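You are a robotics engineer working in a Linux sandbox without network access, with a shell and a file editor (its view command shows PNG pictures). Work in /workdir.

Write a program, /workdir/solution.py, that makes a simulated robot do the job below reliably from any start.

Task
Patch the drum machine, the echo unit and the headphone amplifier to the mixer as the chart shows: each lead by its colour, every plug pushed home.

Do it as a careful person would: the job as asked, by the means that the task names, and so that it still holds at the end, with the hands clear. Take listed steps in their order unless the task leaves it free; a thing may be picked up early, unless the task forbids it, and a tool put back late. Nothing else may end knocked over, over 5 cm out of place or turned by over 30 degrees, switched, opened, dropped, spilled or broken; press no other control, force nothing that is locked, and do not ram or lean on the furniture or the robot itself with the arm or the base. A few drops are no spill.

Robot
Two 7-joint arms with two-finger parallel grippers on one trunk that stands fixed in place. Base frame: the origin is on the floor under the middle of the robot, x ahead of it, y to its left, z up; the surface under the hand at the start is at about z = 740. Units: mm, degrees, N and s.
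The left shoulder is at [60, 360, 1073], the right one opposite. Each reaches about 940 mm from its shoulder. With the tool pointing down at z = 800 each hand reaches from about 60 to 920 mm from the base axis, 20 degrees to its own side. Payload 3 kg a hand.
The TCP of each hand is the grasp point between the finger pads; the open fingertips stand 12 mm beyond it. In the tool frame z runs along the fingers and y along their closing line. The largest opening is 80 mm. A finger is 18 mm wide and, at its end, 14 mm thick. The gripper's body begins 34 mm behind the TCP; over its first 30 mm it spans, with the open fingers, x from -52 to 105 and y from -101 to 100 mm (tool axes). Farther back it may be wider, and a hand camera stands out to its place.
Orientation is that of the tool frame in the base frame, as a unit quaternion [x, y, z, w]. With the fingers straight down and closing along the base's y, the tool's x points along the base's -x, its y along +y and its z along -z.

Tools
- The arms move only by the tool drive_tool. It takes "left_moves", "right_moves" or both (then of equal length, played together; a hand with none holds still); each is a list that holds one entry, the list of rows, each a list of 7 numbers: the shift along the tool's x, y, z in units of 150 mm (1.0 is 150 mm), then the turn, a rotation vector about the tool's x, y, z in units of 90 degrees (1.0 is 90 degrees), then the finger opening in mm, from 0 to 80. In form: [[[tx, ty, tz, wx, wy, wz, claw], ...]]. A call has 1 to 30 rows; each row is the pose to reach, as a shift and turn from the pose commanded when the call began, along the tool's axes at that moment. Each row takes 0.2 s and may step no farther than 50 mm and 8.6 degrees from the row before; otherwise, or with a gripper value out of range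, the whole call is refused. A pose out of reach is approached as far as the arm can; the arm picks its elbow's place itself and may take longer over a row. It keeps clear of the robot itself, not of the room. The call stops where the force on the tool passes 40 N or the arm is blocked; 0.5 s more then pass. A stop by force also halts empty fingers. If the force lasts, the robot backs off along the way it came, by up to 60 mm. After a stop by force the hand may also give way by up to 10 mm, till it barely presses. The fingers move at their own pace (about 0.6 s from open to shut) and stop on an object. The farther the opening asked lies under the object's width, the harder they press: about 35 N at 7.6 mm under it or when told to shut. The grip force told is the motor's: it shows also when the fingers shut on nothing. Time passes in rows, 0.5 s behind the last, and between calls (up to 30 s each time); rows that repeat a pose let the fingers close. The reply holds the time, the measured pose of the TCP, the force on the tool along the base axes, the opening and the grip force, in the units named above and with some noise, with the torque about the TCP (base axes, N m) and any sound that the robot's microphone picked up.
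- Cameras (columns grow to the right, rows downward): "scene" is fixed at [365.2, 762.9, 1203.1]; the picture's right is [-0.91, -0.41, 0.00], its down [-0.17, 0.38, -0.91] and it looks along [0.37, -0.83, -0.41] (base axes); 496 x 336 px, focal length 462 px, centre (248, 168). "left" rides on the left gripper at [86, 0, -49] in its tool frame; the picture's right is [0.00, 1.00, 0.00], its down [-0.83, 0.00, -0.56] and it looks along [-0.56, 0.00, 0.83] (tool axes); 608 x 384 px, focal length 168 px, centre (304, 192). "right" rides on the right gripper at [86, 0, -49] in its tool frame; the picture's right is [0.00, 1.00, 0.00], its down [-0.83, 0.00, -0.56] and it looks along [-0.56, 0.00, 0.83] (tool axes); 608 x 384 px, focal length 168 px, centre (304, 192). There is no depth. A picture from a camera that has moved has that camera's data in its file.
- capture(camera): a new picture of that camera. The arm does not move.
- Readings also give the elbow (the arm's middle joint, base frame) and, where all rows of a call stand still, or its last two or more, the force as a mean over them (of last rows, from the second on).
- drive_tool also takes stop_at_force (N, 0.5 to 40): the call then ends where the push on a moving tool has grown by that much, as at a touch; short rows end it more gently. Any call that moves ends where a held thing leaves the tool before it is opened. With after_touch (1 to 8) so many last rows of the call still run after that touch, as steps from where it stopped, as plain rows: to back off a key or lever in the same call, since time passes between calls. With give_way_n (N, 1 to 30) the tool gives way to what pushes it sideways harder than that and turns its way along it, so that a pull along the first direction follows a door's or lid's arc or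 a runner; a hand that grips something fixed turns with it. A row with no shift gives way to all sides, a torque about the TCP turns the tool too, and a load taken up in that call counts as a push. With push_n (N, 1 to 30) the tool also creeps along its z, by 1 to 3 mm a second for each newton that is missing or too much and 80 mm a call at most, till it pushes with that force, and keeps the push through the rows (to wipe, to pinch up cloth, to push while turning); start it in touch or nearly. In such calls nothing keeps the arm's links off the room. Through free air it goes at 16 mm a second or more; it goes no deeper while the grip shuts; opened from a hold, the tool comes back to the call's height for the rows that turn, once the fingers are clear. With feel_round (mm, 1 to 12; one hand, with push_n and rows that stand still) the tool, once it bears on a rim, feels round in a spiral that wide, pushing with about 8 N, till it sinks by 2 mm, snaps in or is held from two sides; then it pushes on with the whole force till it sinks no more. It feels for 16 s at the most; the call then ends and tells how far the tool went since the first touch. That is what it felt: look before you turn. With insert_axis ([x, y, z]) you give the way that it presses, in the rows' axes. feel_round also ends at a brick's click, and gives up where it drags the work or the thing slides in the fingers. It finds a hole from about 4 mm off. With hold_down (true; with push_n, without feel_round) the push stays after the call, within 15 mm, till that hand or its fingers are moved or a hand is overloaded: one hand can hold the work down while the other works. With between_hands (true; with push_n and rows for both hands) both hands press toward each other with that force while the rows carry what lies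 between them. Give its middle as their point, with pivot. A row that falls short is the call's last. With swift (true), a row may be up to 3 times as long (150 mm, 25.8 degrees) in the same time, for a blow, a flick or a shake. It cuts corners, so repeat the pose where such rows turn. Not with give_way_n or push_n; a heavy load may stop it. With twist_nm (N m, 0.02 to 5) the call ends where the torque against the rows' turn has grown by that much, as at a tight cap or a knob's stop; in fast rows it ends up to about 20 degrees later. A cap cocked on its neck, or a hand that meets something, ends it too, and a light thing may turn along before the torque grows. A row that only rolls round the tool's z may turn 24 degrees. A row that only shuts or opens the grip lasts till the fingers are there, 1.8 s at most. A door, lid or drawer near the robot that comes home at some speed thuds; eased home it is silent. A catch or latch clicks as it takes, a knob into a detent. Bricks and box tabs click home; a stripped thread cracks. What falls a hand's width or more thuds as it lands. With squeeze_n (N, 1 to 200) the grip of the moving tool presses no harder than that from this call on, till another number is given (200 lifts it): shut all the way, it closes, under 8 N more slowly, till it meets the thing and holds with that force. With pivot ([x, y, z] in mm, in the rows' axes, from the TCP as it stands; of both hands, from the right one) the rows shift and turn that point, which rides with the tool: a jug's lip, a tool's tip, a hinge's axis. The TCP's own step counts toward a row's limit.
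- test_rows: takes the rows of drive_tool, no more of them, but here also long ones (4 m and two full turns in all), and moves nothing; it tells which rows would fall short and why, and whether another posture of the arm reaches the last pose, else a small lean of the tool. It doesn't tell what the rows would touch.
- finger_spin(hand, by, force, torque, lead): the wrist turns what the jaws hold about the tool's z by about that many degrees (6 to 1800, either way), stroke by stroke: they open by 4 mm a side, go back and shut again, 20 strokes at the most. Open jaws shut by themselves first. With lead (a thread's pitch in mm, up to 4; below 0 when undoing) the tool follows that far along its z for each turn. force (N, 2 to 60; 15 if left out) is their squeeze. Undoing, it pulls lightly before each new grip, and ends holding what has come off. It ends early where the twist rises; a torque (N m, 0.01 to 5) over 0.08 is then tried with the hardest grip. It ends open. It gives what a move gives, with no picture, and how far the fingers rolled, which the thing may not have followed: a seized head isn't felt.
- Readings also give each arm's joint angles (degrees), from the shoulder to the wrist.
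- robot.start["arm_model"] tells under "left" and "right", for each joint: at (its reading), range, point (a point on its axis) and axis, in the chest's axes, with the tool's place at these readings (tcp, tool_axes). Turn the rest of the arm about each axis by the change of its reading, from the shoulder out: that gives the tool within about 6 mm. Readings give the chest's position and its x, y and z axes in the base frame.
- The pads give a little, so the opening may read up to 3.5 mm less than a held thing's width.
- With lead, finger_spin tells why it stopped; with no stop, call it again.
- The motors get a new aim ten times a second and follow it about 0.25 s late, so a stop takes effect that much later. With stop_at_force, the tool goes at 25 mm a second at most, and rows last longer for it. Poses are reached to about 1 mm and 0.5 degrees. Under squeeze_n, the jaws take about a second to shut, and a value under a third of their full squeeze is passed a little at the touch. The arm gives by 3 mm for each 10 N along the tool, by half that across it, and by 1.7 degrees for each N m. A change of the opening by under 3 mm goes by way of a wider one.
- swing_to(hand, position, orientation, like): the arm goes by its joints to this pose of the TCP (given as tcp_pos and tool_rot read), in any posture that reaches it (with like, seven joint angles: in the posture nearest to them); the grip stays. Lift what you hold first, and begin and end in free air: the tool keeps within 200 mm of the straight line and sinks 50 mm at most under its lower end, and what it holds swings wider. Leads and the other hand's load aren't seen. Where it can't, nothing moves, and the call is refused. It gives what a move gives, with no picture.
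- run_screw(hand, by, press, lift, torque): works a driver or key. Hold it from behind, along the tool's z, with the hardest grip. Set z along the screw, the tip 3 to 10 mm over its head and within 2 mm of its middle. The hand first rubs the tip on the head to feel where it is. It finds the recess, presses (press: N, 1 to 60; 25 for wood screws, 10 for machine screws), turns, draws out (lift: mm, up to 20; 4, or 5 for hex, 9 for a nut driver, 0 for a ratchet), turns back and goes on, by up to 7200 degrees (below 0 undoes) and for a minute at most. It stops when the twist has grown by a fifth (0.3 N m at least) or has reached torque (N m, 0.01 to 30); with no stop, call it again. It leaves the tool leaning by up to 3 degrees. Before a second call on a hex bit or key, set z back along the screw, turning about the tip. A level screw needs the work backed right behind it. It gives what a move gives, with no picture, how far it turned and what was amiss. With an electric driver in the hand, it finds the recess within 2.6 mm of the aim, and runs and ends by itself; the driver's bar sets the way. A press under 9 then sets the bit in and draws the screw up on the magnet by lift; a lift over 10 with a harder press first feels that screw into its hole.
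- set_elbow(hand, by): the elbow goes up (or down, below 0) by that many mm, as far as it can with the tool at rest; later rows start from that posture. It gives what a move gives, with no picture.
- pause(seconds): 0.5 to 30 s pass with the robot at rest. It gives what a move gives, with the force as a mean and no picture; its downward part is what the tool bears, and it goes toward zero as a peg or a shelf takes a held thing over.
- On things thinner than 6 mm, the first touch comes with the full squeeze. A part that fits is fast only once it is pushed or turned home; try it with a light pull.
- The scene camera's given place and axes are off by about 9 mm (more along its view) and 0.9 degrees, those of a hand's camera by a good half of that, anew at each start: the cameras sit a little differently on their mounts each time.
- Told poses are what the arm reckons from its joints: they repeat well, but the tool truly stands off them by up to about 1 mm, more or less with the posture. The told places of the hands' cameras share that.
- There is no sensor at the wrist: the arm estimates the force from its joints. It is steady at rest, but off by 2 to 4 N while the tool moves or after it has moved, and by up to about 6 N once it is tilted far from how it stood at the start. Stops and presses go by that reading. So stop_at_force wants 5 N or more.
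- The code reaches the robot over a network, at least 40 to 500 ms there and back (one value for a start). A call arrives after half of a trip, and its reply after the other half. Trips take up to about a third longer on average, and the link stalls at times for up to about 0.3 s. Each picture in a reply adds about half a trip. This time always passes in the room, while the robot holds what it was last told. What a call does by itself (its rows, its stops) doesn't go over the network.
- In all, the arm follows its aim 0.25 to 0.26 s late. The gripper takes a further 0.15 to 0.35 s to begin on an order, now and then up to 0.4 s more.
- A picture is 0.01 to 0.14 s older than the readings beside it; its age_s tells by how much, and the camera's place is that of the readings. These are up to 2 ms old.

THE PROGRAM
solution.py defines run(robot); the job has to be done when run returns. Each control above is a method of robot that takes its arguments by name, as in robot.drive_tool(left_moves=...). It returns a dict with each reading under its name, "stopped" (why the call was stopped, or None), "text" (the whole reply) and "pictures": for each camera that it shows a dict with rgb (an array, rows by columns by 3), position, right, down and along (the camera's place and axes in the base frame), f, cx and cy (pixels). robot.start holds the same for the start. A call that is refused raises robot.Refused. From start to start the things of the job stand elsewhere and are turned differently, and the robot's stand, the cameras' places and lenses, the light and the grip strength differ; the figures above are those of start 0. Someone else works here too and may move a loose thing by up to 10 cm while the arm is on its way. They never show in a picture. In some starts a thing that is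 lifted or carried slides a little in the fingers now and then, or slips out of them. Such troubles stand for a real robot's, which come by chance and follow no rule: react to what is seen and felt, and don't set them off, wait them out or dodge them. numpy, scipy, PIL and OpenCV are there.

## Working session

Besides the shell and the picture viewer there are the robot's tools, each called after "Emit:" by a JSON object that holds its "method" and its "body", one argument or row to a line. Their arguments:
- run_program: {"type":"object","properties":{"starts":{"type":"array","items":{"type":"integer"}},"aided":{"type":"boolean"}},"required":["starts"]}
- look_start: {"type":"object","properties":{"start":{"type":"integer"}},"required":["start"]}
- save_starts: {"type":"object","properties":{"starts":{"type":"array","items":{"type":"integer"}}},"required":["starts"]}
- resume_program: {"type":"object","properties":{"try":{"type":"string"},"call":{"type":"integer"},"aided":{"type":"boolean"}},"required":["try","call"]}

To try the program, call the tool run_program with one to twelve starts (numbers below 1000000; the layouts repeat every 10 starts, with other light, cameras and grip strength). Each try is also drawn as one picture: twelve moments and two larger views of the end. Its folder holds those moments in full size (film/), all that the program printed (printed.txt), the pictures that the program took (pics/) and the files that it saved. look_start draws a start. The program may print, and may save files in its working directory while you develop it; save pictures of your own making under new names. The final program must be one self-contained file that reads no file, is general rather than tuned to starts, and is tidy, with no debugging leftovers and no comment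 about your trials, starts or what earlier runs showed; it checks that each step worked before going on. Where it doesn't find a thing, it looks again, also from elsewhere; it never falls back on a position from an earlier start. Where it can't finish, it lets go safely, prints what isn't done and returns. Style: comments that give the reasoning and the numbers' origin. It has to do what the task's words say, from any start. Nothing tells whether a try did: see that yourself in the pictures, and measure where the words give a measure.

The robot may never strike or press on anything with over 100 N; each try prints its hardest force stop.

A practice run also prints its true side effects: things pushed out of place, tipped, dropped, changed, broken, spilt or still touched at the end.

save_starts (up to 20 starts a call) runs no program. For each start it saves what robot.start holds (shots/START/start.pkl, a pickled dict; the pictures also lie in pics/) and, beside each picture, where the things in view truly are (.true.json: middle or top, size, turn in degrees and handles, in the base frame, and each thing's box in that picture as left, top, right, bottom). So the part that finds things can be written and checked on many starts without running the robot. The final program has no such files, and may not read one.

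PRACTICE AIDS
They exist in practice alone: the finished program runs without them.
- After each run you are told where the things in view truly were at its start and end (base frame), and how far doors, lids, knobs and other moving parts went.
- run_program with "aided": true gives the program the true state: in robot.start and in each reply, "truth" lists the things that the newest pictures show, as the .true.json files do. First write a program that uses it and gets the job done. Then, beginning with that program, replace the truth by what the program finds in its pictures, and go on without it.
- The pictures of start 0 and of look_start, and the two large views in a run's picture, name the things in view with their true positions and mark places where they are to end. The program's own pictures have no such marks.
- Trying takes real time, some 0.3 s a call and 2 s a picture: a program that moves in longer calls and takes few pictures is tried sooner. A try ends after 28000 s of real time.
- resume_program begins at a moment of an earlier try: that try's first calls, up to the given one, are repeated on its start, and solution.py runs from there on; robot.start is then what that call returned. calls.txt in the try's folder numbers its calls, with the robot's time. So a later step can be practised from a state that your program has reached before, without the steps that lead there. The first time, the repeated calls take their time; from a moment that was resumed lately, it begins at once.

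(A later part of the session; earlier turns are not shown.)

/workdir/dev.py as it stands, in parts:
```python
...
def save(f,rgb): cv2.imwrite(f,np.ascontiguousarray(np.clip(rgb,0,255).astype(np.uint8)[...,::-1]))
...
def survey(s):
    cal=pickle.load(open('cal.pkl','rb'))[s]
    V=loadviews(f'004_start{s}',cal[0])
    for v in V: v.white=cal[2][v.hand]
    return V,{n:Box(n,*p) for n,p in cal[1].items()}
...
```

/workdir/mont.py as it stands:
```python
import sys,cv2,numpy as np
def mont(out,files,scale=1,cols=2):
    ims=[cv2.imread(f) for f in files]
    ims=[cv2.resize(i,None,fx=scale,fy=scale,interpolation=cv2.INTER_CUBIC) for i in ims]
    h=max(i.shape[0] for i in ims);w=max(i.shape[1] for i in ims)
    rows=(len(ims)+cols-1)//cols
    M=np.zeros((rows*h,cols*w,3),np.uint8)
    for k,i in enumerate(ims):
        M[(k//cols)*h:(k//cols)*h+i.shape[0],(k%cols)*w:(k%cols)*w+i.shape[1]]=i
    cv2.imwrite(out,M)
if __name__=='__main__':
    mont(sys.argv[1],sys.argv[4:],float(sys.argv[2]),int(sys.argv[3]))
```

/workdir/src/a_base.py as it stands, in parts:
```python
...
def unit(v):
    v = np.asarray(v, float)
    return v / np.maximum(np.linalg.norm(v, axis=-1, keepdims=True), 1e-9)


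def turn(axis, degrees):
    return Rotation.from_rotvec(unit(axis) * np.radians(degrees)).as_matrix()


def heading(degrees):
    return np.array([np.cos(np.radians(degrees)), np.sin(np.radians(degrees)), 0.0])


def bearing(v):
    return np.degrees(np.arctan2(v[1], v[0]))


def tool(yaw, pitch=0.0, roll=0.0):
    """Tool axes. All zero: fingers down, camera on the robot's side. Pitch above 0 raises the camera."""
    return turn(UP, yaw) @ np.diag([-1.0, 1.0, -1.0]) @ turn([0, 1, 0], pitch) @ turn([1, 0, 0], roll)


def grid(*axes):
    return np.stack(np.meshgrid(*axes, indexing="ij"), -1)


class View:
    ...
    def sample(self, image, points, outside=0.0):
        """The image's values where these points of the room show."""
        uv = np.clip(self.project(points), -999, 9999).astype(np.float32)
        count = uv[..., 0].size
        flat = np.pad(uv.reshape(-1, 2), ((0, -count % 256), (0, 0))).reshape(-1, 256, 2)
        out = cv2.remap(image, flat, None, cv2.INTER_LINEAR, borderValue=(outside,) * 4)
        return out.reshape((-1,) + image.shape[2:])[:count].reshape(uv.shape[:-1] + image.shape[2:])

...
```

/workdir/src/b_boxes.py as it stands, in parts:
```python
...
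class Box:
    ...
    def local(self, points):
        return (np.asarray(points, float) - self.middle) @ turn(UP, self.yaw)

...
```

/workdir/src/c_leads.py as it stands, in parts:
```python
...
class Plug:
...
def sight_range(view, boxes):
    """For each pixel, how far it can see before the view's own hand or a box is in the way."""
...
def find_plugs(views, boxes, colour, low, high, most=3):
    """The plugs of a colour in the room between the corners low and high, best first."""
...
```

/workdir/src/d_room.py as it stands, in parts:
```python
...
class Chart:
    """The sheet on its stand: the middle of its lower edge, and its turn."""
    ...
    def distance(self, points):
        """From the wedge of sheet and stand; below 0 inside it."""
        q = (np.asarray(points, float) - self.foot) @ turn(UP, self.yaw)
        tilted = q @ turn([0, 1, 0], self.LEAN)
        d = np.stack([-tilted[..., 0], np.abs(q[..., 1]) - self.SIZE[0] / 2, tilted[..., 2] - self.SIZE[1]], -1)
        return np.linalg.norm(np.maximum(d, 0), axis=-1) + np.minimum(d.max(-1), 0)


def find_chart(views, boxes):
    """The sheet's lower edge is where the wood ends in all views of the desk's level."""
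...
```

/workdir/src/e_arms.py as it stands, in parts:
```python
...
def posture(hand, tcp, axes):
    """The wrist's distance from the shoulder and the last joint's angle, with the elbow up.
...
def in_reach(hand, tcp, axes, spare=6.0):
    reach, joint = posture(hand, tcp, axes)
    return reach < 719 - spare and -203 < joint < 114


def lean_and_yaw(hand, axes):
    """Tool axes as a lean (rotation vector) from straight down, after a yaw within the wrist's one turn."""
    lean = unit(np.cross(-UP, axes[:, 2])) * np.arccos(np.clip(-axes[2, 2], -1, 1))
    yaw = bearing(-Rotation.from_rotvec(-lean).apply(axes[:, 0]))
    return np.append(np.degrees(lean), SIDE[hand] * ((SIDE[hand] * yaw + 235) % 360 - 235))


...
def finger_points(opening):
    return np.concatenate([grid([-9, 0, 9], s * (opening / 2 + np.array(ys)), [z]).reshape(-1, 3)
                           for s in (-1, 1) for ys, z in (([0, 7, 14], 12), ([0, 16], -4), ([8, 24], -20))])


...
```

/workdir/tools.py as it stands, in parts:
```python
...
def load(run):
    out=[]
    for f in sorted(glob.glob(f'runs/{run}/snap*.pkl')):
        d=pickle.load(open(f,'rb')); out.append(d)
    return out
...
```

```bash
cd /workdir; cat lib0.py; ls runs; cat runs/007_start0/solution.py | sed -n '/^def run/,$p'; cat t2.py t6.py t8.py
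```

```text
import numpy as np, pickle, time
from scipy.spatial.transform import Rotation as Rot
np.set_printoptions(precision=2,suppress=True,linewidth=160)
def unit(v):
    v=np.asarray(v,float); return v/np.linalg.norm(v)
def frame(z,y):
    z=unit(z); y=np.asarray(y,float); y=unit(y-z*(y@z)); return np.column_stack([np.cross(y,z),y,z])
def rot(axis,deg): return Rot.from_rotvec(unit(axis)*np.radians(deg)).as_matrix()
DOWN=frame([0,0,-1],[0,1,0])
class Bot:
    def __init__(s,robot):
        s.r=robot; s.last=robot.start; s.claw={h:robot.start[h+'_grip_width'] for h in('left','right')}; s.n=0; s.log=[]
        s.claw={h:(80 if v>70 else v) for h,v in s.claw.items()}
    def pose(s,h): return np.array(s.last[h+'_tcp_pos']),Rot.from_quat(s.last[h+'_tool_rot']).as_matrix()
    def upd(s,r):
        s.last={**s.last,**r}; return r
    def move(s,h,p=None,R=None,claw=None,step=40,astep=8,hold=0,**kw):
        if claw is not None: s.claw[h]=claw
        p0,R0=s.pose(h)
        p=p0 if p is None else np.asarray(p,float); R=R0 if R is None else R
        while True:
            p0,R0=s.pose(h)
            d=R0.T@(p-p0); w=Rot.from_matrix(R0.T@R).as_rotvec(degrees=True)
            n=max(1,int(np.ceil(max(np.linalg.norm(d)/step,np.linalg.norm(w)/astep))))
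            m=min(n,30-hold)
            rows=[[*(d*k/n/150),*(w*k/n/90),s.claw[h]] for k in range(1,m+1)]
            rows+=[rows[-1]]*hold
            r=s.upd(s.r.drive_tool(**{h+'_moves':[[[float(x) for x in q] for q in rows]]},**kw))
            if m==n or r['stopped']: break
        e=np.linalg.norm(s.pose(h)[0]-p)
        if r['stopped'] or e>3: print('move',h,p,'stopped',r['stopped'],'err',e,s.pose(h)[0])
        return r
    def snap(s,cam,tag=''):
        r=s.upd(s.r.capture(camera=cam)); p=r['pictures'][cam]
        s.n+=1
        pickle.dump({'pic':p,'state':{k:v for k,v in s.last.items() if k not in('pictures','arm_model')},'tag':tag,'cam':cam},open(f'snap{s.n:03d}.pkl','wb'))
        return p
    def move2(s,targets,step=45,astep=8.3,hold=0,**kw):
        # targets: {hand:(p,R)}
        while True:
            D={};n=1
            for h,(p,R) in targets.items():
                p0,R0=s.pose(h); d=R0.T@(np.asarray(p,float)-p0); w=Rot.from_matrix(R0.T@R).as_rotvec(degrees=True)
                D[h]=(d,w); n=max(n,int(np.ceil(max(np.linalg.norm(d)/step,np.linalg.norm(w)/astep))))
            m=min(n,30-hold); a={}
            for h,(d,w) in D.items():
                rows=[[float(x) for x in (*(d*k/n/150),*(w*k/n/90),s.claw[h])] for k in range(1,m+1)]
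                a[h+'_moves']=[rows+[rows[-1]]*hold]
            r=s.upd(s.r.drive_tool(**a,**kw))
            if m==n or r['stopped']: break
        for h,(p,R) in targets.items():
            e=np.linalg.norm(s.pose(h)[0]-p)
            if r['stopped'] or e>3: print('move2',h,p,'stopped',r['stopped'],'err',e,s.pose(h)[0])
        return r
def ori(yaw,pitch,roll=0):
    # yaw about base z; pitch>0: fingers lean to the camera's side (camera high)
    return rot([0,0,1],yaw)@DOWN@rot([0,1,0],pitch)@rot([1,0,0],roll)
002_start0
003_start0
004_start0
004_start1
004_start2
004_start3
004_start4
004_start5
004_start6
004_start7
004_start8
004_start9
005_start0
006_start0
007_start0
008_start0
009_start0
010_start0
011_start0
def run(robot):
    b=Bot(robot)
    print(robot.test_rows(left_moves=[[[-3.,0,1.5,0,0,0,80]]]))
    R=ori(-90,0)
    b.move('left',[803,339,800],R,claw=30)
    b.move('left',[803,339,753],R,step=10,hold=1)
    r=b.move('left',claw=0,hold=3); print('grip',r['left_grip_width'],r['left_gripper_force'])
    b.move('left',[790,330,900],R); b.snap('left'); print(tr(b,'orange'))
    b.move('left',[720,250,1000],ori(0,0))
    # truth centre C of the 50 mm plug; in the tool frame at (0,0,7)
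    C=np.array([660,60,1000.]); yaw=60; dip=15
    R90=ori(yaw,-dip); a=R90[:,0]; yB=R90[:,1]
    b.move('left',C-R90@[0,0,7],R90); b.snap('left'); print(tr(b,'orange')); F(b,'shown')
    RA=frame(-a,-yB if np.cross(-yB,-a)[2]<0 else yB); print('RA',RA)
    RA=frame(-a,yB); 
    if RA[2,0]>0: RA=frame(-a,-yB)     # camera below
    tipp=C+a*25
    b.move('right',[520,-200,1000],ori(30,0),claw=24)
    b.move('right',tipp+a*50,RA); b.snap('right'); F(b,'A ready')
    b.move('right',tipp+a*1,RA,step=15,hold=1); b.snap('right'); b.snap('left'); F(b,'A there')
    b.move('right',claw=0,hold=3); F(b,'A shut')
    b.move('left',claw=22,hold=2); F(b,'B open'); b.snap('left'); print(tr(b,'orange','right'))
    R30=ori(yaw,60-dip); G=C-a*3
    b.move('left',G-R30@[0,0,3],R30,hold=1); F(b,'B turned'); b.snap('left'); print(tr(b,'orange','right'))
    b.move('left',claw=0,hold=3); F(b,'B shut')
    b.move('right',claw=24,hold=2); F(b,'A open'); b.snap('left'); print(tr(b,'orange'));b.snap('right');b.snap('scene')
    b.move('right',tipp+a*80,RA)
    b.move('right',[520,-300,1000],ori(30,0))
    R=ori(0,-30)
    b.move('left',[740,330,1020],R); b.snap('left'); b.snap('scene');print(tr(b,'orange'))
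    b.move('left',[720,260,920],R); b.snap('scene');print(tr(b,'orange'))
    J=np.array([701.7,116.7,785.9])
    b.move('left',J+[0,0,50]-R@[0,0,3],R,hold=1); b.snap('left'); b.snap('scene');print(tr(b,'orange'))
    b.move('left',J+[0,0,32]-R@[0,0,3],R,hold=1); b.snap('left'); print(tr(b,'orange'))
    for z in range(30,8,-2):
        r=b.move('left',J+[0,0,z]-R@[0,0,3],R,hold=2); print(z,b.pose('left')[0]+R@[0,0,3]-J,r['left_ft_force'],r['text'].split('\n')[-1][:80])
        if r['left_ft_force'][2]>20: break
    b.snap('left'); print(tr(b,'orange'))
    b.move('left',claw=24,hold=2)
    b.move('left',b.pose('left')[0]-R[:,2]*120,R);b.snap('left'); b.snap('scene');print(tr(b,'orange'))
exec(open('dev.py').read())
out={}
for s in range(10):
    V=loadviews(f'004_start{s}'); t=time.time()
    B=find_boxes([V[2],V[1]])
    m,w,B=calibrate(V,B)
    out[s]=(m,{n:(b.middle,b.yaw) for n,b in B.items()},w)
pickle.dump(out,open('cal.pkl','wb'))
exec(open('dev.py').read())
import sys
for s in map(int,sys.argv[1:]):
    V,B=survey(s); T=truths(s); t=time.time(); o=[]
    for c in LEAD_COLOURS:
        left=c in('red','orange','yellow','green')
        W=[V[i] for i in ((4,12,14,15) if left else (5,13,15,12))]
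        P=find_plugs(W,B,c,(620,-200 if left else -660,746),(950,460 if left else 20,766))
        r=[]
        for p in P:
            e=min((np.array(q)-p.at(2.5) for q in T[c]),key=np.linalg.norm) if c in T else None
            r.append(f"{p.score:.2f} z{p.middle[2]:.0f} b{bearing(p.axis):.0f} "+(f"e{np.linalg.norm(e):.1f}" if e is not None else str(p.middle[:2].round().astype(int))))
        o.append(c+': '+' | '.join(r))
    print(s,round(time.time()-t,1),'\n  '+'\n  '.join(o))
exec(open('dev.py').read())
for s in range(10):
    V,B=survey(s); t=time.time()
    c=find_chart([V[i] for i in (2,3,4,5,12,15)],B); e=find_desk_edge([V[i] for i in (0,1,2,3,10,11)],B)
    o=[]
    for lean in range(14,36,2):
        R=turn(UP,c.yaw)@turn([0,1,0],lean)
        P=c.foot+grid([0.],np.arange(-200,200,1.5),np.arange(10,90,1.5))[0]@R.T
        r=seen_in([V[i] for i in (2,4,12,15,5)],B,None,[V[i].grey-cv2.GaussianBlur(V[i].grey,(0,0),5) for i in (2,4,12,15,5)],P)
        o.append(int(np.nanmean(np.nansum(r,0)**2-np.nansum(r**2,0))))
    print(s,c.foot,c.yaw,e,round(time.time()-t,1),14+2*np.argmax(o),o)
    if s in(0,3):
        R=turn(UP,c.yaw)@turn([0,1,0],14+2*np.argmax(o))
        P=c.foot+np.moveaxis(grid([0.],np.arange(260,-260,-1.),np.arange(360,-20,-1.))[0],0,1)@R.T
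        save(f'v/c{s}.png',np.concatenate([V[i].sample(V[i].rgb,P) for i in (10,11,8)],1))
```

```bash
cd /workdir; cat runs/011_start0/solution.py | sed -n '/^def run/,$p'; tail -40 runs/011_start0/printed.txt | cut -c1-260; cat runs/004_start0/solution.py | sed -n '/^def run/,$p'
```

```text
def run(robot):
    b=Bot(robot); b.claw['left']=0
    def rep(t):
        r=b.upd(robot.pause(seconds=0.5)); print(t,b.pose('left')[0],r['left_ft_force'],r['left_wrist_torque'],r['left_grip_width'],[x.get('middle') for x in r.get('truth',[]) if 'orange jack' in str(x)])
    p,R=b.pose('left'); rep('start')
    for k in range(2,26,2):
        r=b.move('left',p+[0,0,k],R,step=2); 
        if 'heard' in r['text']: print(r['text'][-60:])
        b.snap('left'); rep(k)
    b.snap('scene')
start [700.4 116.3 801.6] [-4.5, -4.0, 16.2] [-0.03, 0.29, 0.27] 11.4 [None, None]
2 [700.3 116.4 801.7] [-4.3, -4.4, 13.8] [-0.01, 0.23, 0.26] 11.4 [None, None]
move left [700.4 116.2 805.5] stopped None err 3.524202037341219 [700.3 116.6 802. ]
4 [700.4 116.6 802. ] [-3.4, -3.5, 8.7] [-0.08, 0.26, 0.24] 11.4 [None, None]
move left [700.4 116.2 807.5] stopped None err 5.458021619598031 [700.5 117.5 802.2]
6 [700.5 117.5 802.2] [-1.0, -2.8, -1.8] [-0.14, 0.14, 0.25] 11.4 [None, None]
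8 [700.5 118.  807.9] [-2.9, 2.4, -6.6] [0.0, 0.11, 0.08] 11.4 [None, None]
10 [701.3 115.3 812.9] [-0.1, -0.6, -6.6] [0.07, -0.11, 0.29] 11.4 [None, None]
12 [700.7 115.6 813.7] [1.3, -2.0, -5.8] [-0.04, -0.19, 0.3] 11.4 [None, None]
14 [699.8 116.4 815.7] [1.7, -3.2, -6.2] [0.09, -0.09, 0.35] 11.4 [None, None]
16 [700.2 117.  817. ] [-1.2, -0.8, -7.8] [0.1, -0.04, 0.35] 11.4 [None, None]
18 [699.9 115.6 818.7] [-0.6, -1.3, -7.9] [0.16, 0.04, 0.36] 11.4 [None, None]
20 [700.9 116.7 821.9] [-1.3, -0.7, -8.4] [0.07, -0.07, 0.26] 11.4 [None, None]
22 [700.8 116.3 823.4] [-0.7, -1.1, -8.9] [0.06, -0.11, 0.26] 11.4 [None, None]
24 [700.4 115.9 825.7] [1.2, -3.0, -8.0] [0.11, -0.18, 0.3] 11.4 [None, None]
def run(robot):
    b=Bot(robot)
    V=[(([680,260,900],ori(0,15)),([680,-240,900],ori(0,15))),
       (([690,90,900],ori(0,15)),([690,-420,900],ori(0,15))),
       (([790,240,900],ori(0,0)),([790,-260,900],ori(0,0))),
       (([720,150,880],ori(-80,10)),([720,-330,880],ori(80,10))),
       (([700,230,920],ori(60,10,-15)),([700,-300,920],ori(-60,10,15))),
       (([640,150,860],ori(0,-15)),([640,-300,860],ori(0,-15))),
       (([740,30,930],ori(0,0)),([740,-450,930],ori(0,0))),
       (([740,350,930],ori(0,0)),([740,-130,930],ori(0,0))),
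       ]
    for l,r in V:
        b.move2({'left':l,'right':r},hold=1)
        b.snap('left'); b.snap('right')
```

View /workdir/start0/pics/000_scene.png

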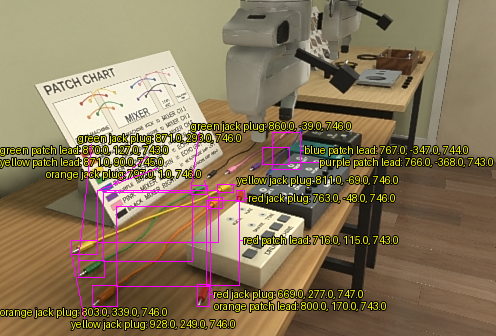

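```bash
cd /workdir; cat > t10.py <<'E'
exec(open('dev.py').read())
import sys
rows=[]
for s in range(10):
    V,B=survey(s)
    P=grid(np.arange(1000,540,-1.5),np.arange(480,-680,-1.5),[745.])[:,:,0]
    acc=np.zeros(P.shape);w=np.zeros(P.shape[:2])
    for i in (4,5,12,13,14,15,2,3):
        v=V[i]; d=np.linalg.norm(P-v.eye,axis=-1)
        ok=(v.sample(sight_range(v,{}),P)>10)*1./d**12
        acc+=v.sample(v.rgb,P)*ok[...,None]; w+=ok
    im=acc/(w[...,None]+1e-60)
    im=np.ascontiguousarray(im); cv2.putText(im,str(s),(5,25),0,0.8,(255,255,255),2)
    rows.append(im)
save('v/all.png',np.concatenate([np.concatenate(rows[i:i+2],1) for i in range(0,10,2)],0))
E
python t10.py; python t6.py 0 1 2 3 2>&1 | cut -c1-150
```

```text
0 9.8 
  red: 0.95 z746 b-74 e1.7 | 0.88 z746 b108 e2.0
  orange: 0.95 z746 b89 e1.0 | 0.80 z746 b-91 e2.3
  yellow: 0.84 z746 b74 e1.0 | 0.61 z746 b-110 e3.8
  green: 0.90 z746 b82 e1.7 | 0.88 z746 b-103 e1.7
  blue: 0.97 z746 b-85 e0.4 | 0.93 z746 b98 e1.1
  purple: 0.96 z746 b-97 [ 735 -530] | 0.95 z746 b80 [ 796 -205]
  pink: 0.95 z746 b-95 [ 817 -494] | 0.87 z748 b93 [ 841 -161]
  black: 0.83 z746 b89 [ 874 -121] | 0.83 z746 b-90 [ 873 -455]
1 9.1 
  red: 0.92 z746 b103 e1.1 | 0.90 z746 b-78 e2.1 | 0.61 z746 b99 e65.5
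  orange: 0.96 z746 b101 e1.2 | 0.95 z746 b-80 e1.7
  yellow: 0.96 z746 b101 e1.4 | 0.93 z746 b-79 e2.0
  green: 0.95 z746 b-93 e1.2 | 0.92 z746 b88 e1.5
  blue: 0.96 z746 b92 e0.4 | 0.96 z746 b-88 e1.3
  purple: 0.96 z746 b88 e1.0 | 0.96 z746 b-92 e338.1
  pink: 0.93 z746 b-91 [ 841 -548] | 0.92 z746 b89 [ 841 -215]
  black: 0.90 z746 b94 [ 850 -120] | 0.88 z746 b-84 [ 880 -452]
2 8.9 
  red: 0.96 z746 b94 e0.4 | 0.95 z746 b-87 e1.6
  orange: 0.94 z746 b-86 e1.1 | 0.92 z746 b95 e0.5
  yellow: 0.95 z746 b92 e0.6 | 0.93 z746 b-90 e1.7
  green: 0.96 z746 b-93 e1.2 | 0.96 z746 b87 e1.0
  blue: 0.95 z746 b-90 e0.2 | 0.93 z746 b90 e338.8
  purple: 0.97 z746 b-93 e338.2 | 0.95 z746 b88 e0.6
  pink: 0.93 z746 b-89 [ 836 -495] | 0.92 z746 b95 [ 822 -161]
  black: 0.85 z746 b101 [820 -86] | 0.81 z746 b-78 [ 878 -416]
3 9.1 
  red: 0.97 z745 b99 e1.9 | 0.94 z746 b-81 e1.1
  orange: 0.96 z746 b93 e0.7 | 0.95 z746 b-88 e1.9
  yellow: 0.94 z746 b91 e0.3 | 0.93 z746 b-89 e2.1
  green: 0.91 z746 b-96 e2.0 | 0.72 z746 b84 e3.1
  blue: 0.96 z746 b-93 e0.9 | 0.95 z746 b87 e1.2
  purple: 0.96 z746 b87 [785 -18] | 0.96 z746 b-93 [ 771 -350]
  pink: 0.96 z746 b-92 [ 812 -360] | 0.95 z746 b88 [821 -26]
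  black: 0.88 z746 b-90 [ 872 -387] | 0.87 z746 b90 [874 -54]
```

View /workdir/v/all.png

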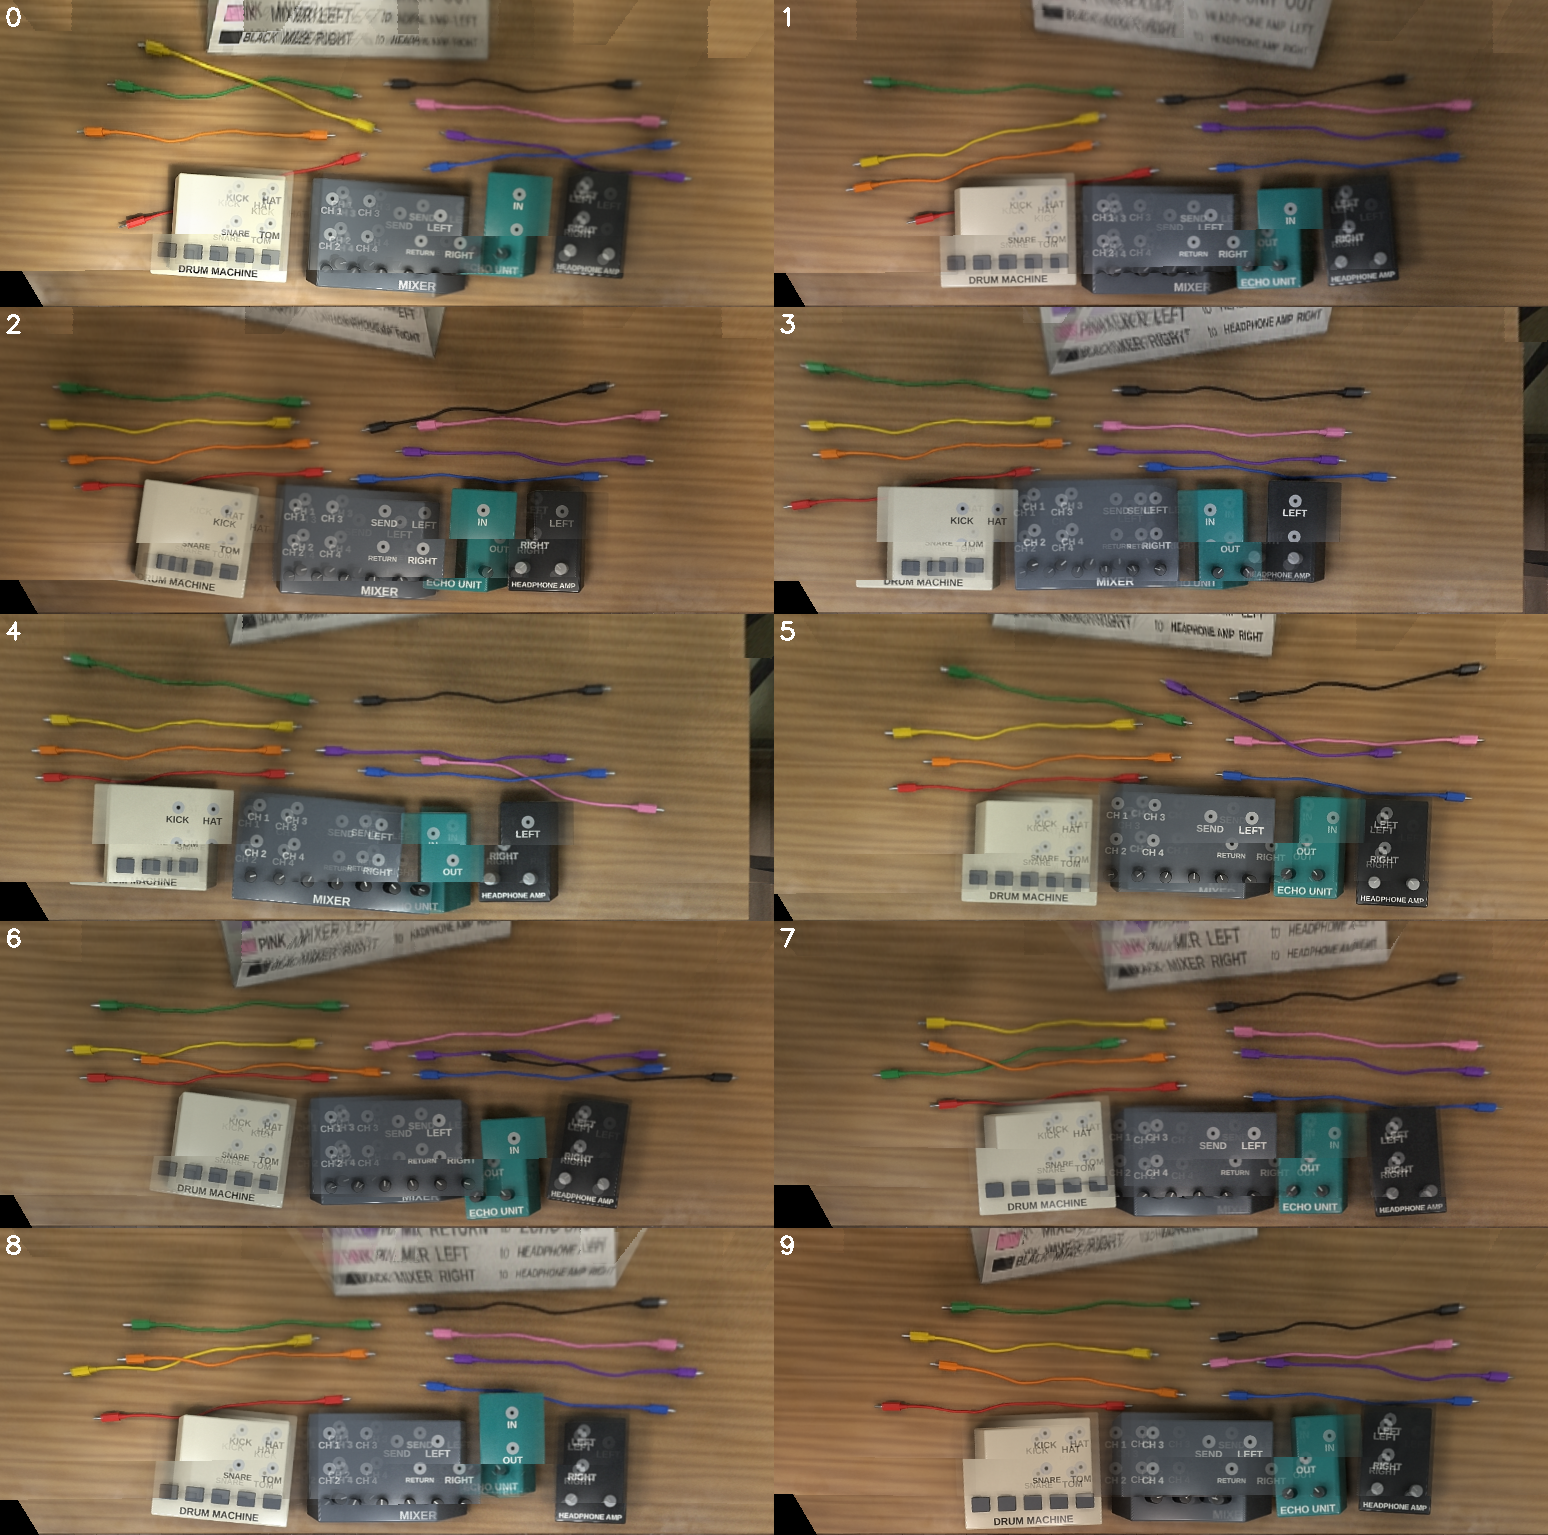

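```bash
cd /workdir; cat > t11.py <<'E'
exec(open('dev.py').read())
def poses(hand,C,h,up,phi=-90):
    s=SIDE[hand]; yaw=-s*h; a=heading(yaw)*np.cos(np.radians(up))+UP*np.sin(np.radians(up))
    A=tool(yaw,90-up); o=OTHER[hand]
    B2=tool(yaw+180,90+up-22)
    return [(hand,C,tool(yaw,-90-up-phi)),(hand,C,tool(yaw,-90-up+55)),(o,C+a*27,A),(o,C+a*27,A@turn(UP,-s*90)),(hand,C-a*6,B2),(hand,C-a*80+60*UP,B2)]
for h,up in((108,12),(115,12),(100,12),(108,20)):
  for z in(1030,1100):
    print(h,up,z)
    for x in(640,700,760):
        print(x,' '.join(f"{y}:"+''.join('.' if in_reach(*p,spare=10) else 'RJ'[int(posture(*p)[0]<709)] for p in poses('left',np.array([x,y,z*1.]),h,up)) for y in range(-50,400,50)))
P=poses('left',np.array([700,150,1030.]),108,12)
for p in P: print(p[0],posture(*p),p[2][:,0],lean_and_yaw(p[0],p[2]))
E
python t11.py; python mont.py v/a.png 0.8 3 runs/007_start0/pics/*scene*.png; ls runs/007_start0/pics runs/007_start0/film | head -60; tail -5 runs/007_start0/printed.txt | cut -c1-400
```

```text
108 12 1030
640 -50:...... 0:...... 50:...... 100:...... 150:...... 200:...... 250:...... 300:...... 350:......
700 -50:...... 0:...... 50:...... 100:...... 150:...... 200:...... 250:...... 300:...... 350:......
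760 -50:RR...R 0:R..... 50:...... 100:...... 150:.....R 200:.....R 250:.....R 300:..RR.R 350:..RRRR
108 12 1100
640 -50:...... 0:...... 50:...... 100:...... 150:...... 200:...... 250:...... 300:...... 350:......
700 -50:...... 0:...... 50:...... 100:...... 150:...... 200:...... 250:...... 300:...... 350:.....R
760 -50:RR...R 0:R....R 50:R....R 100:.....R 150:.....R 200:.....R 250:.....R 300:..RR.R 350:..RRRR
115 12 1030
640 -50:...... 0:...... 50:...... 100:...... 150:...... 200:...... 250:...... 300:...... 350:......
700 -50:...... 0:...... 50:...... 100:...... 150:...... 200:...... 250:...... 300:.....R 350:.....R
760 -50:RR..RR 0:RR..RR 50:....RR 100:....RR 150:.....R 200:....RR 250:....RR 300:..RRRR 350:..RRRR
115 12 1100
640 -50:...... 0:...... 50:...... 100:...... 150:...... 200:...... 250:...... 300:...... 350:......
700 -50:...... 0:...... 50:...... 100:...... 150:...... 200:...... 250:.....R 300:.....R 350:.....R
760 -50:RR..RR 0:RR..RR 50:RR..RR 100:.R..RR 150:....RR 200:....RR 250:....RR 300:.RRRRR 350:.RRRRR
100 12 1030
640 -50:...... 0:...... 50:...... 100:...... 150:...... 200:...... 250:...... 300:...... 350:......
700 -50:...... 0:...... 50:...... 100:...... 150:...... 200:...... 250:...... 300:...... 350:..RR..
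760 -50:R..... 0:...... 50:...... 100:...... 150:...... 200:...... 250:...... 300:..RR.. 350:..RR.R
100 12 1100
640 -50:...... 0:...... 50:...... 100:...... 150:...... 200:...... 250:...... 300:...... 350:......
700 -50:...... 0:...... 50:...... 100:...... 150:...... 200:...... 250:...... 300:...... 350:..RR..
760 -50:R..... 0:R..... 50:...... 100:...... 150:...... 200:...... 250:...... 300:..RR.R 350:..RR.R
108 20 1030
640 -50:...... 0:...... 50:...... 100:...... 150:...... 200:...... 250:...... 300:...... 350:......
700 -50:...... 0:...... 50:...... 100:...... 150:...... 200:...... 250:...... 300:...... 350:..RR..
760 -50:R....R 0:...... 50:...... 100:...... 150:...... 200:.....R 250:.....R 300:..RR.R 350:..RRRR
108 20 1100
640 -50:...... 0:...... 50:...... 100:...... 150:...... 200:...... 250:...... 300:...... 350:......
700 -50:...... 0:...... 50:...... 100:...... 150:...... 200:...... 250:...... 300:...... 350:..RR..
760 -50:RR...R 0:R....R 50:...... 100:...... 150:.....R 200:.....R 250:.....R 300:..RR.R 350:..RRRR
left (np.float64(608.2814725869735), np.float64(-96.7776156033683)) [ 0.3   0.93 -0.21] [ -11.41    3.71    0.   -108.  ]
left (np.float64(612.1630678478367), np.float64(-113.3700028027366)) [ 0.21  0.65 -0.73] [ -44.7    14.52    0.   -108.  ]
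right (np.float64(579.6374948072647), np.float64(56.43311024186153)) [0.06 0.2  0.98] [  74.18  -24.1     0.   -108.  ]
right (np.float64(579.6374948072647), np.float64(-33.56688975813847)) [-0.95  0.31  0.  ] [ 74.18 -24.1    0.   -18.  ]
left (np.float64(621.1882996982074), np.float64(58.877797792848185)) [-0.05 -0.17  0.98] [-76.08  24.72   0.    72.  ]
left (np.float64(650.1355209115688), np.float64(65.0736048985035)) [-0.05 -0.17  0.98] [-76.08  24.72   0.    72.  ]
runs/007_start0/film:
00_0s.png
01_7s.png
02_20s.png
03_25s.png
04_31s.png
05_39s.png
06_39s.png
07_42s.png
08_48s.png
09_54s.png
10_60s.png
11_60s.png

runs/007_start0/pics:
000_left.json
000_left.png
000_right.json
000_right.png
000_scene.json
000_scene.png
007_left.json
007_left.png
011_left.json
011_left.png
015_right.json
015_right.png
017_right.json
017_right.png
018_left.json
018_left.png
022_left.json
022_left.png
024_left.json
024_left.png
028_left.json
028_left.png
029_right.json
029_right.png
030_scene.json
030_scene.png
035_left.json
035_left.png
036_scene.json
036_scene.png
038_scene.json
038_scene.png
040_left.json
040_left.png
041_scene.json
041_scene.png
043_left.json
043_left.png
057_left.json
057_left.png
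061_left.json
061_left.png
062_scene.json
062_scene.png
move left [700.2 116.7 798.5] stopped None err 3.010240261647456 [700.1 116.5 801.5]
10 [-0.1 -0.2 13. ] [-4.4, -3.8, 15.8] chest axes: [[1.0, 0.0, 0.0004], [0.0, 1.0, 0.0001], [-0.0004, -0.0001, 1.0]]
[([703.0, 116.0, 796.0], 0, array([ 0.27, -0.5 ,  6.21])), ([794.0, 303.0, 746.0], 90, array([-53.48, 186.35,  95.36]))]
move left [640.   116.5  904.82] stopped None err 8.214626413642124 [641.2 118.7 897. ]
[([703.0, 116.0, 797.0], 0, array([ -4.23,  -2.92, 117.47])), ([795.0, 304.0, 746.0], 90, array([-58.84, 184.93, 207.68]))]
```

View /workdir/v/a.png

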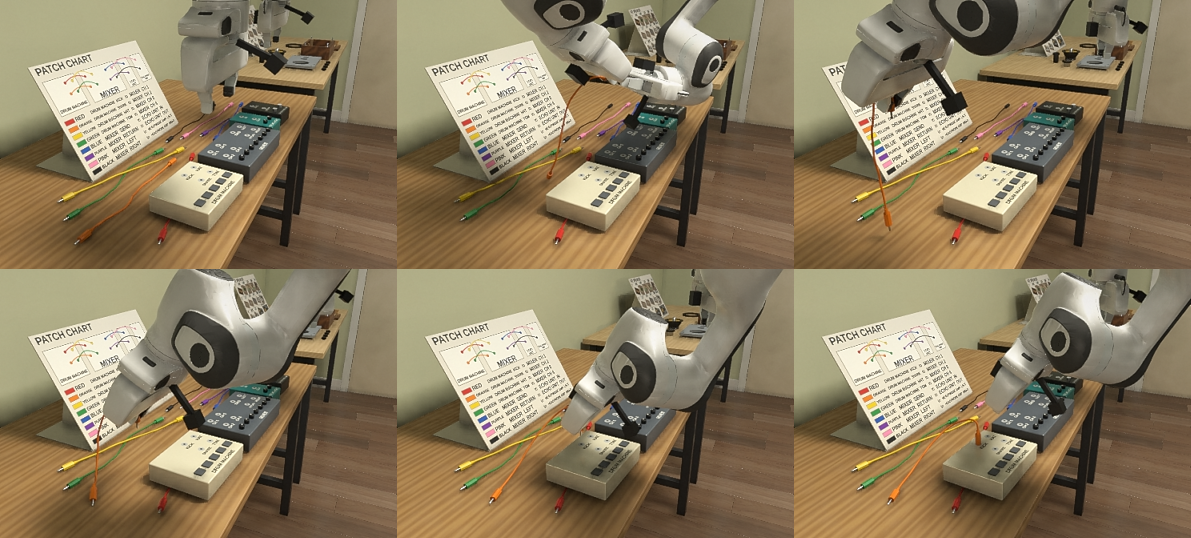

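```bash
cd /workdir; cat >> src/d_room.py <<'E'


class Room:
    """What the hands have to keep clear of."""

    def __init__(self, boxes, chart, edge):
        self.boxes, self.chart, self.edge = boxes, chart, edge
        self.plugged = {}  # (box, label): colour

    def jack(self, key):
        return self.boxes[key[0]].jack(key[1])

    def clearance(self, points):
        """From the chart, the casings, their knobs and the plugs that stand in them."""
        gaps = [self.chart.distance(points)]
        for box in self.boxes.values():
            # Knobs and keys stand 14 mm high on the front third of each panel.
            knobs = np.linalg.norm(np.maximum(np.abs(box.local(points) - [-45, 0, 0]) - [23, box.half[1], 15], 0), axis=-1)
            gaps += [box.distance(points), knobs]
        for key in self.plugged:
            d = points - self.jack(key)
            gaps.append(np.linalg.norm(d - np.clip(d[..., 2:], 0, 2 * BARREL + RELIEF) * UP, axis=-1) - BARREL_RADIUS)
        return np.min(gaps, 0)
E
cat > src/f_grasp.py <<'E'


# ---------------------------------------------------------------- choosing a grasp

class Grasp:
    """A pose of the hand about a plug, and the plug's place in the hand once the fingers have shut."""

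    def __init__(self, hand, plug, twist, pitch, roll):
        self.hand, self.plug, self.twist = hand, plug, twist
        # The camera stands over the cable, so the pin points away from it and the other hand can get at it.
        self.axes = tool(bearing(plug.axis) + twist, pitch, roll)
        self.opening = 22.0 + 0.5 * abs(twist)
        # The pads go as deep over the barrel as the desk allows, with 1.5 mm to spare.
        tips = finger_points(self.opening) @ self.axes.T
        self.tcp = plug.middle - 3.0 * self.axes[:, 2]
        self.tcp[2] = max(self.tcp[2], DESK + 1.5 - tips[:, 2].min())
        lift = self.tcp[2] - plug.middle[2]
        across = self.axes[:, 1] * [1, 1, 0]
        self.tcp += across * (self.axes[:, 1] @ (plug.middle - self.tcp)) / (across @ across)
        # The fingers stay 2 mm behind the barrel's face.
        shut = self.tcp + finger_points(2 * BARREL_RADIUS)[[0, 3, 6]] @ self.axes.T
        self.axis = unit(plug.axis @ self.axes * [1, 0, 1])
        ahead = ((shut - plug.middle) @ self.axes @ self.axis).max()
        self.tcp -= (self.axes @ self.axis) * max(ahead - BARREL + 2, 0)
        self.middle = (plug.middle - self.tcp) @ self.axes * [1, 0, 1]
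        # How far the pads reach past the barrel's axis, on the finger that stands higher.
        down = np.array([self.axis[2], 0, -self.axis[0]])
        self.bite = max((np.array([x, 0, 12]) - self.middle) @ down for x in (-9, 9))

    def fingers(self):
        return self.tcp + finger_points(self.opening) @ self.axes.T

    def body(self):
        return self.tcp + BODY_POINTS @ self.axes.T


def choose_grasp(room, hand, plug, clutter, twists):
    """The least awkward grasp that is in reach and clear of the room, with its cost; or None."""
    tilt = np.degrees(np.arcsin(-plug.axis[2]))
    best = None
    for twist, pitch, roll in itertools.product(twists, (0, -10, -20, -28, 10, 20, 30), (0, 4, -4, 8, -8)):
        # The pin has to stand 45 to 95 degrees off the fingers, or the cable or the other hand meets the palm.
        if not -5 <= tilt - pitch <= 45:
            continue
        cost = (abs(twist) / 12) ** 2 + (abs(tilt - pitch - 5) / 22) ** 2 + (roll / 5) ** 2
        if best and cost > best[0]:
            continue
        grasp = Grasp(hand, plug, twist, pitch, roll)
        if grasp.bite < 2.5 or not all(in_reach(hand, grasp.tcp - back * grasp.axes[:, 2], grasp.axes) for back in (0, 60)):
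            continue
        body, fingers = grasp.body(), grasp.fingers()
        gap = min(room.clearance(body).min(), room.clearance(fingers).min() + 2, body[:, 2].min() - DESK)
        if gap < 4:
            continue
        cost += max(12 - gap, 0) / 4 + 6 * clutter(grasp)
        if not best or cost < best[0]:
            best = (cost, grasp)
    return best
E
cat > t12.py <<'E'
exec(open('dev.py').read())
import os
if not os.path.exists('plugs.pkl'):
    out={}
    for s in range(10):
        V,B=survey(s); ch=find_chart([V[i] for i in (2,3,4,5,12,15)],B); out[s]={'chart':(ch.foot,ch.yaw)}
        for c in LEAD_COLOURS:
            left=c in('red','orange','yellow','green')
            W=[V[i] for i in ((4,12,14,15) if left else (5,13,15,12))]
            P=find_plugs(W,B,c,(620,-200 if left else -660,746),(950,460 if left else 20,766))
            out[s][c]=[(p.middle,p.axis) for p in P if ch.distance(p.middle)>5][:2]
    pickle.dump(out,open('plugs.pkl','wb'))
D=pickle.load(open('plugs.pkl','rb')); cal=pickle.load(open('cal.pkl','rb'))
d,m,e,a='drum machine','mixer','echo unit','headphone amp'
PATCH=[('red',(d,'KICK'),(m,'CH 1')),('yellow',(d,'HAT'),(m,'CH 3')),('blue',(e,'IN'),(m,'SEND')),('pink',(a,'LEFT'),(m,'LEFT')),('green',(d,'TOM'),(m,'CH 4')),('orange',(d,'SNARE'),(m,'CH 2')),('purple',(e,'OUT'),(m,'RETURN')),('black',(a,'RIGHT'),(m,'RIGHT'))]
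for s in range(10):
    R=Room({n:Box(n,*p) for n,p in cal[s][1].items()},Chart(*D[s]['chart']),541); o=[]
    for c,j1,j2 in PATCH:
        h='left' if j1[0]==d else 'right'; r=[]
        for p in sorted(D[s][c],key=lambda p:-SIDE[h]*p[0][1]):
            g=choose_grasp(R,h,Plug(*p),lambda g:0,(0,8,-8,16,-16,24,-24))
            if g: r.append(f'{g[0]:.1f}')
            else:
                g=[choose_grasp(R,k,Plug(*p),lambda g:0,(0,15,-15,30,-30,45,-45)) for k in (h,OTHER[h])]
                r.append(('D' if g[0] else '-')+('o' if g[1] else ''))
        o.append(c[:3]+' '+'/'.join(r)); R.plugged[j1]=R.plugged[j2]=c
    print(s,' | '.join(o))
E
time python t12.py
```

```text
0 red 0.5/-o | yel -/- | blu 0.1/3.3 | pin 0.1/2.6 | gre 1.5/- | ora 0.1/- | pur 0.1/1.7 | bla 2.2/-
1 red 0.5/- | yel 0.1/2.8 | blu 0.1/1.6 | pin 0.7/2.6 | gre 3.5/- | ora 0.1/- | pur 0.1/1.8 | bla 2.2/4.7
2 red 0.1/- | yel 0.1/1.8 | blu 1.9/- | pin 0.1/0.1 | gre 3.5/D | ora 0.1/D | pur 0.1/2.6 | bla 1.5/1.8
3 red 0.0/- | yel 0.1/D | blu 0.1/- | pin 0.5/- | gre D/D | ora 0.1/- | pur 1.7/- | bla 1.5/-
4 red 0.1/3.1 | yel 0.1/2.8 | blu 0.1/2.5 | pin 0.1/2.1 | gre -/- | ora 0.1/4.3 | pur 1.1/- | bla 3.5/D
5 red 0.1/- | yel 0.1/- | blu 0.1/- | pin 0.1/1.9 | gre -/- | ora 0.1/-o | pur 1.0/3.5 | bla -/D
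6 red 0.1/1.6 | yel 0.1/3.8 | blu 0.1/2.6 | pin 0.1/6.5 | gre 3.5/- | ora 0.1/-o | pur 0.1/2.5 | bla 0.1/0.7
7 red 0.1/- | yel 0.7/- | blu - | pin 0.0/0.3 | gre 0.1/2.9 | ora 0.1/-o | pur 0.0/2.0 | bla -/D
8 red 0.1/- | yel 0.1/1.5 | blu 0.1/2.7 | pin 0.1/4.7 | gre 0.7/- | ora 0.1/Do | pur 0.1/1.7 | bla -/-
9 red 0.1/- | yel 0.1/- | blu 0.1/6.8 | pin 0.1/1.9 | gre -/- | ora 0.1/- | pur 0.1/1.3 | bla 2.2/0.1
real	1m54.742s
user	2m2.561s
sys	0m6.430s
```

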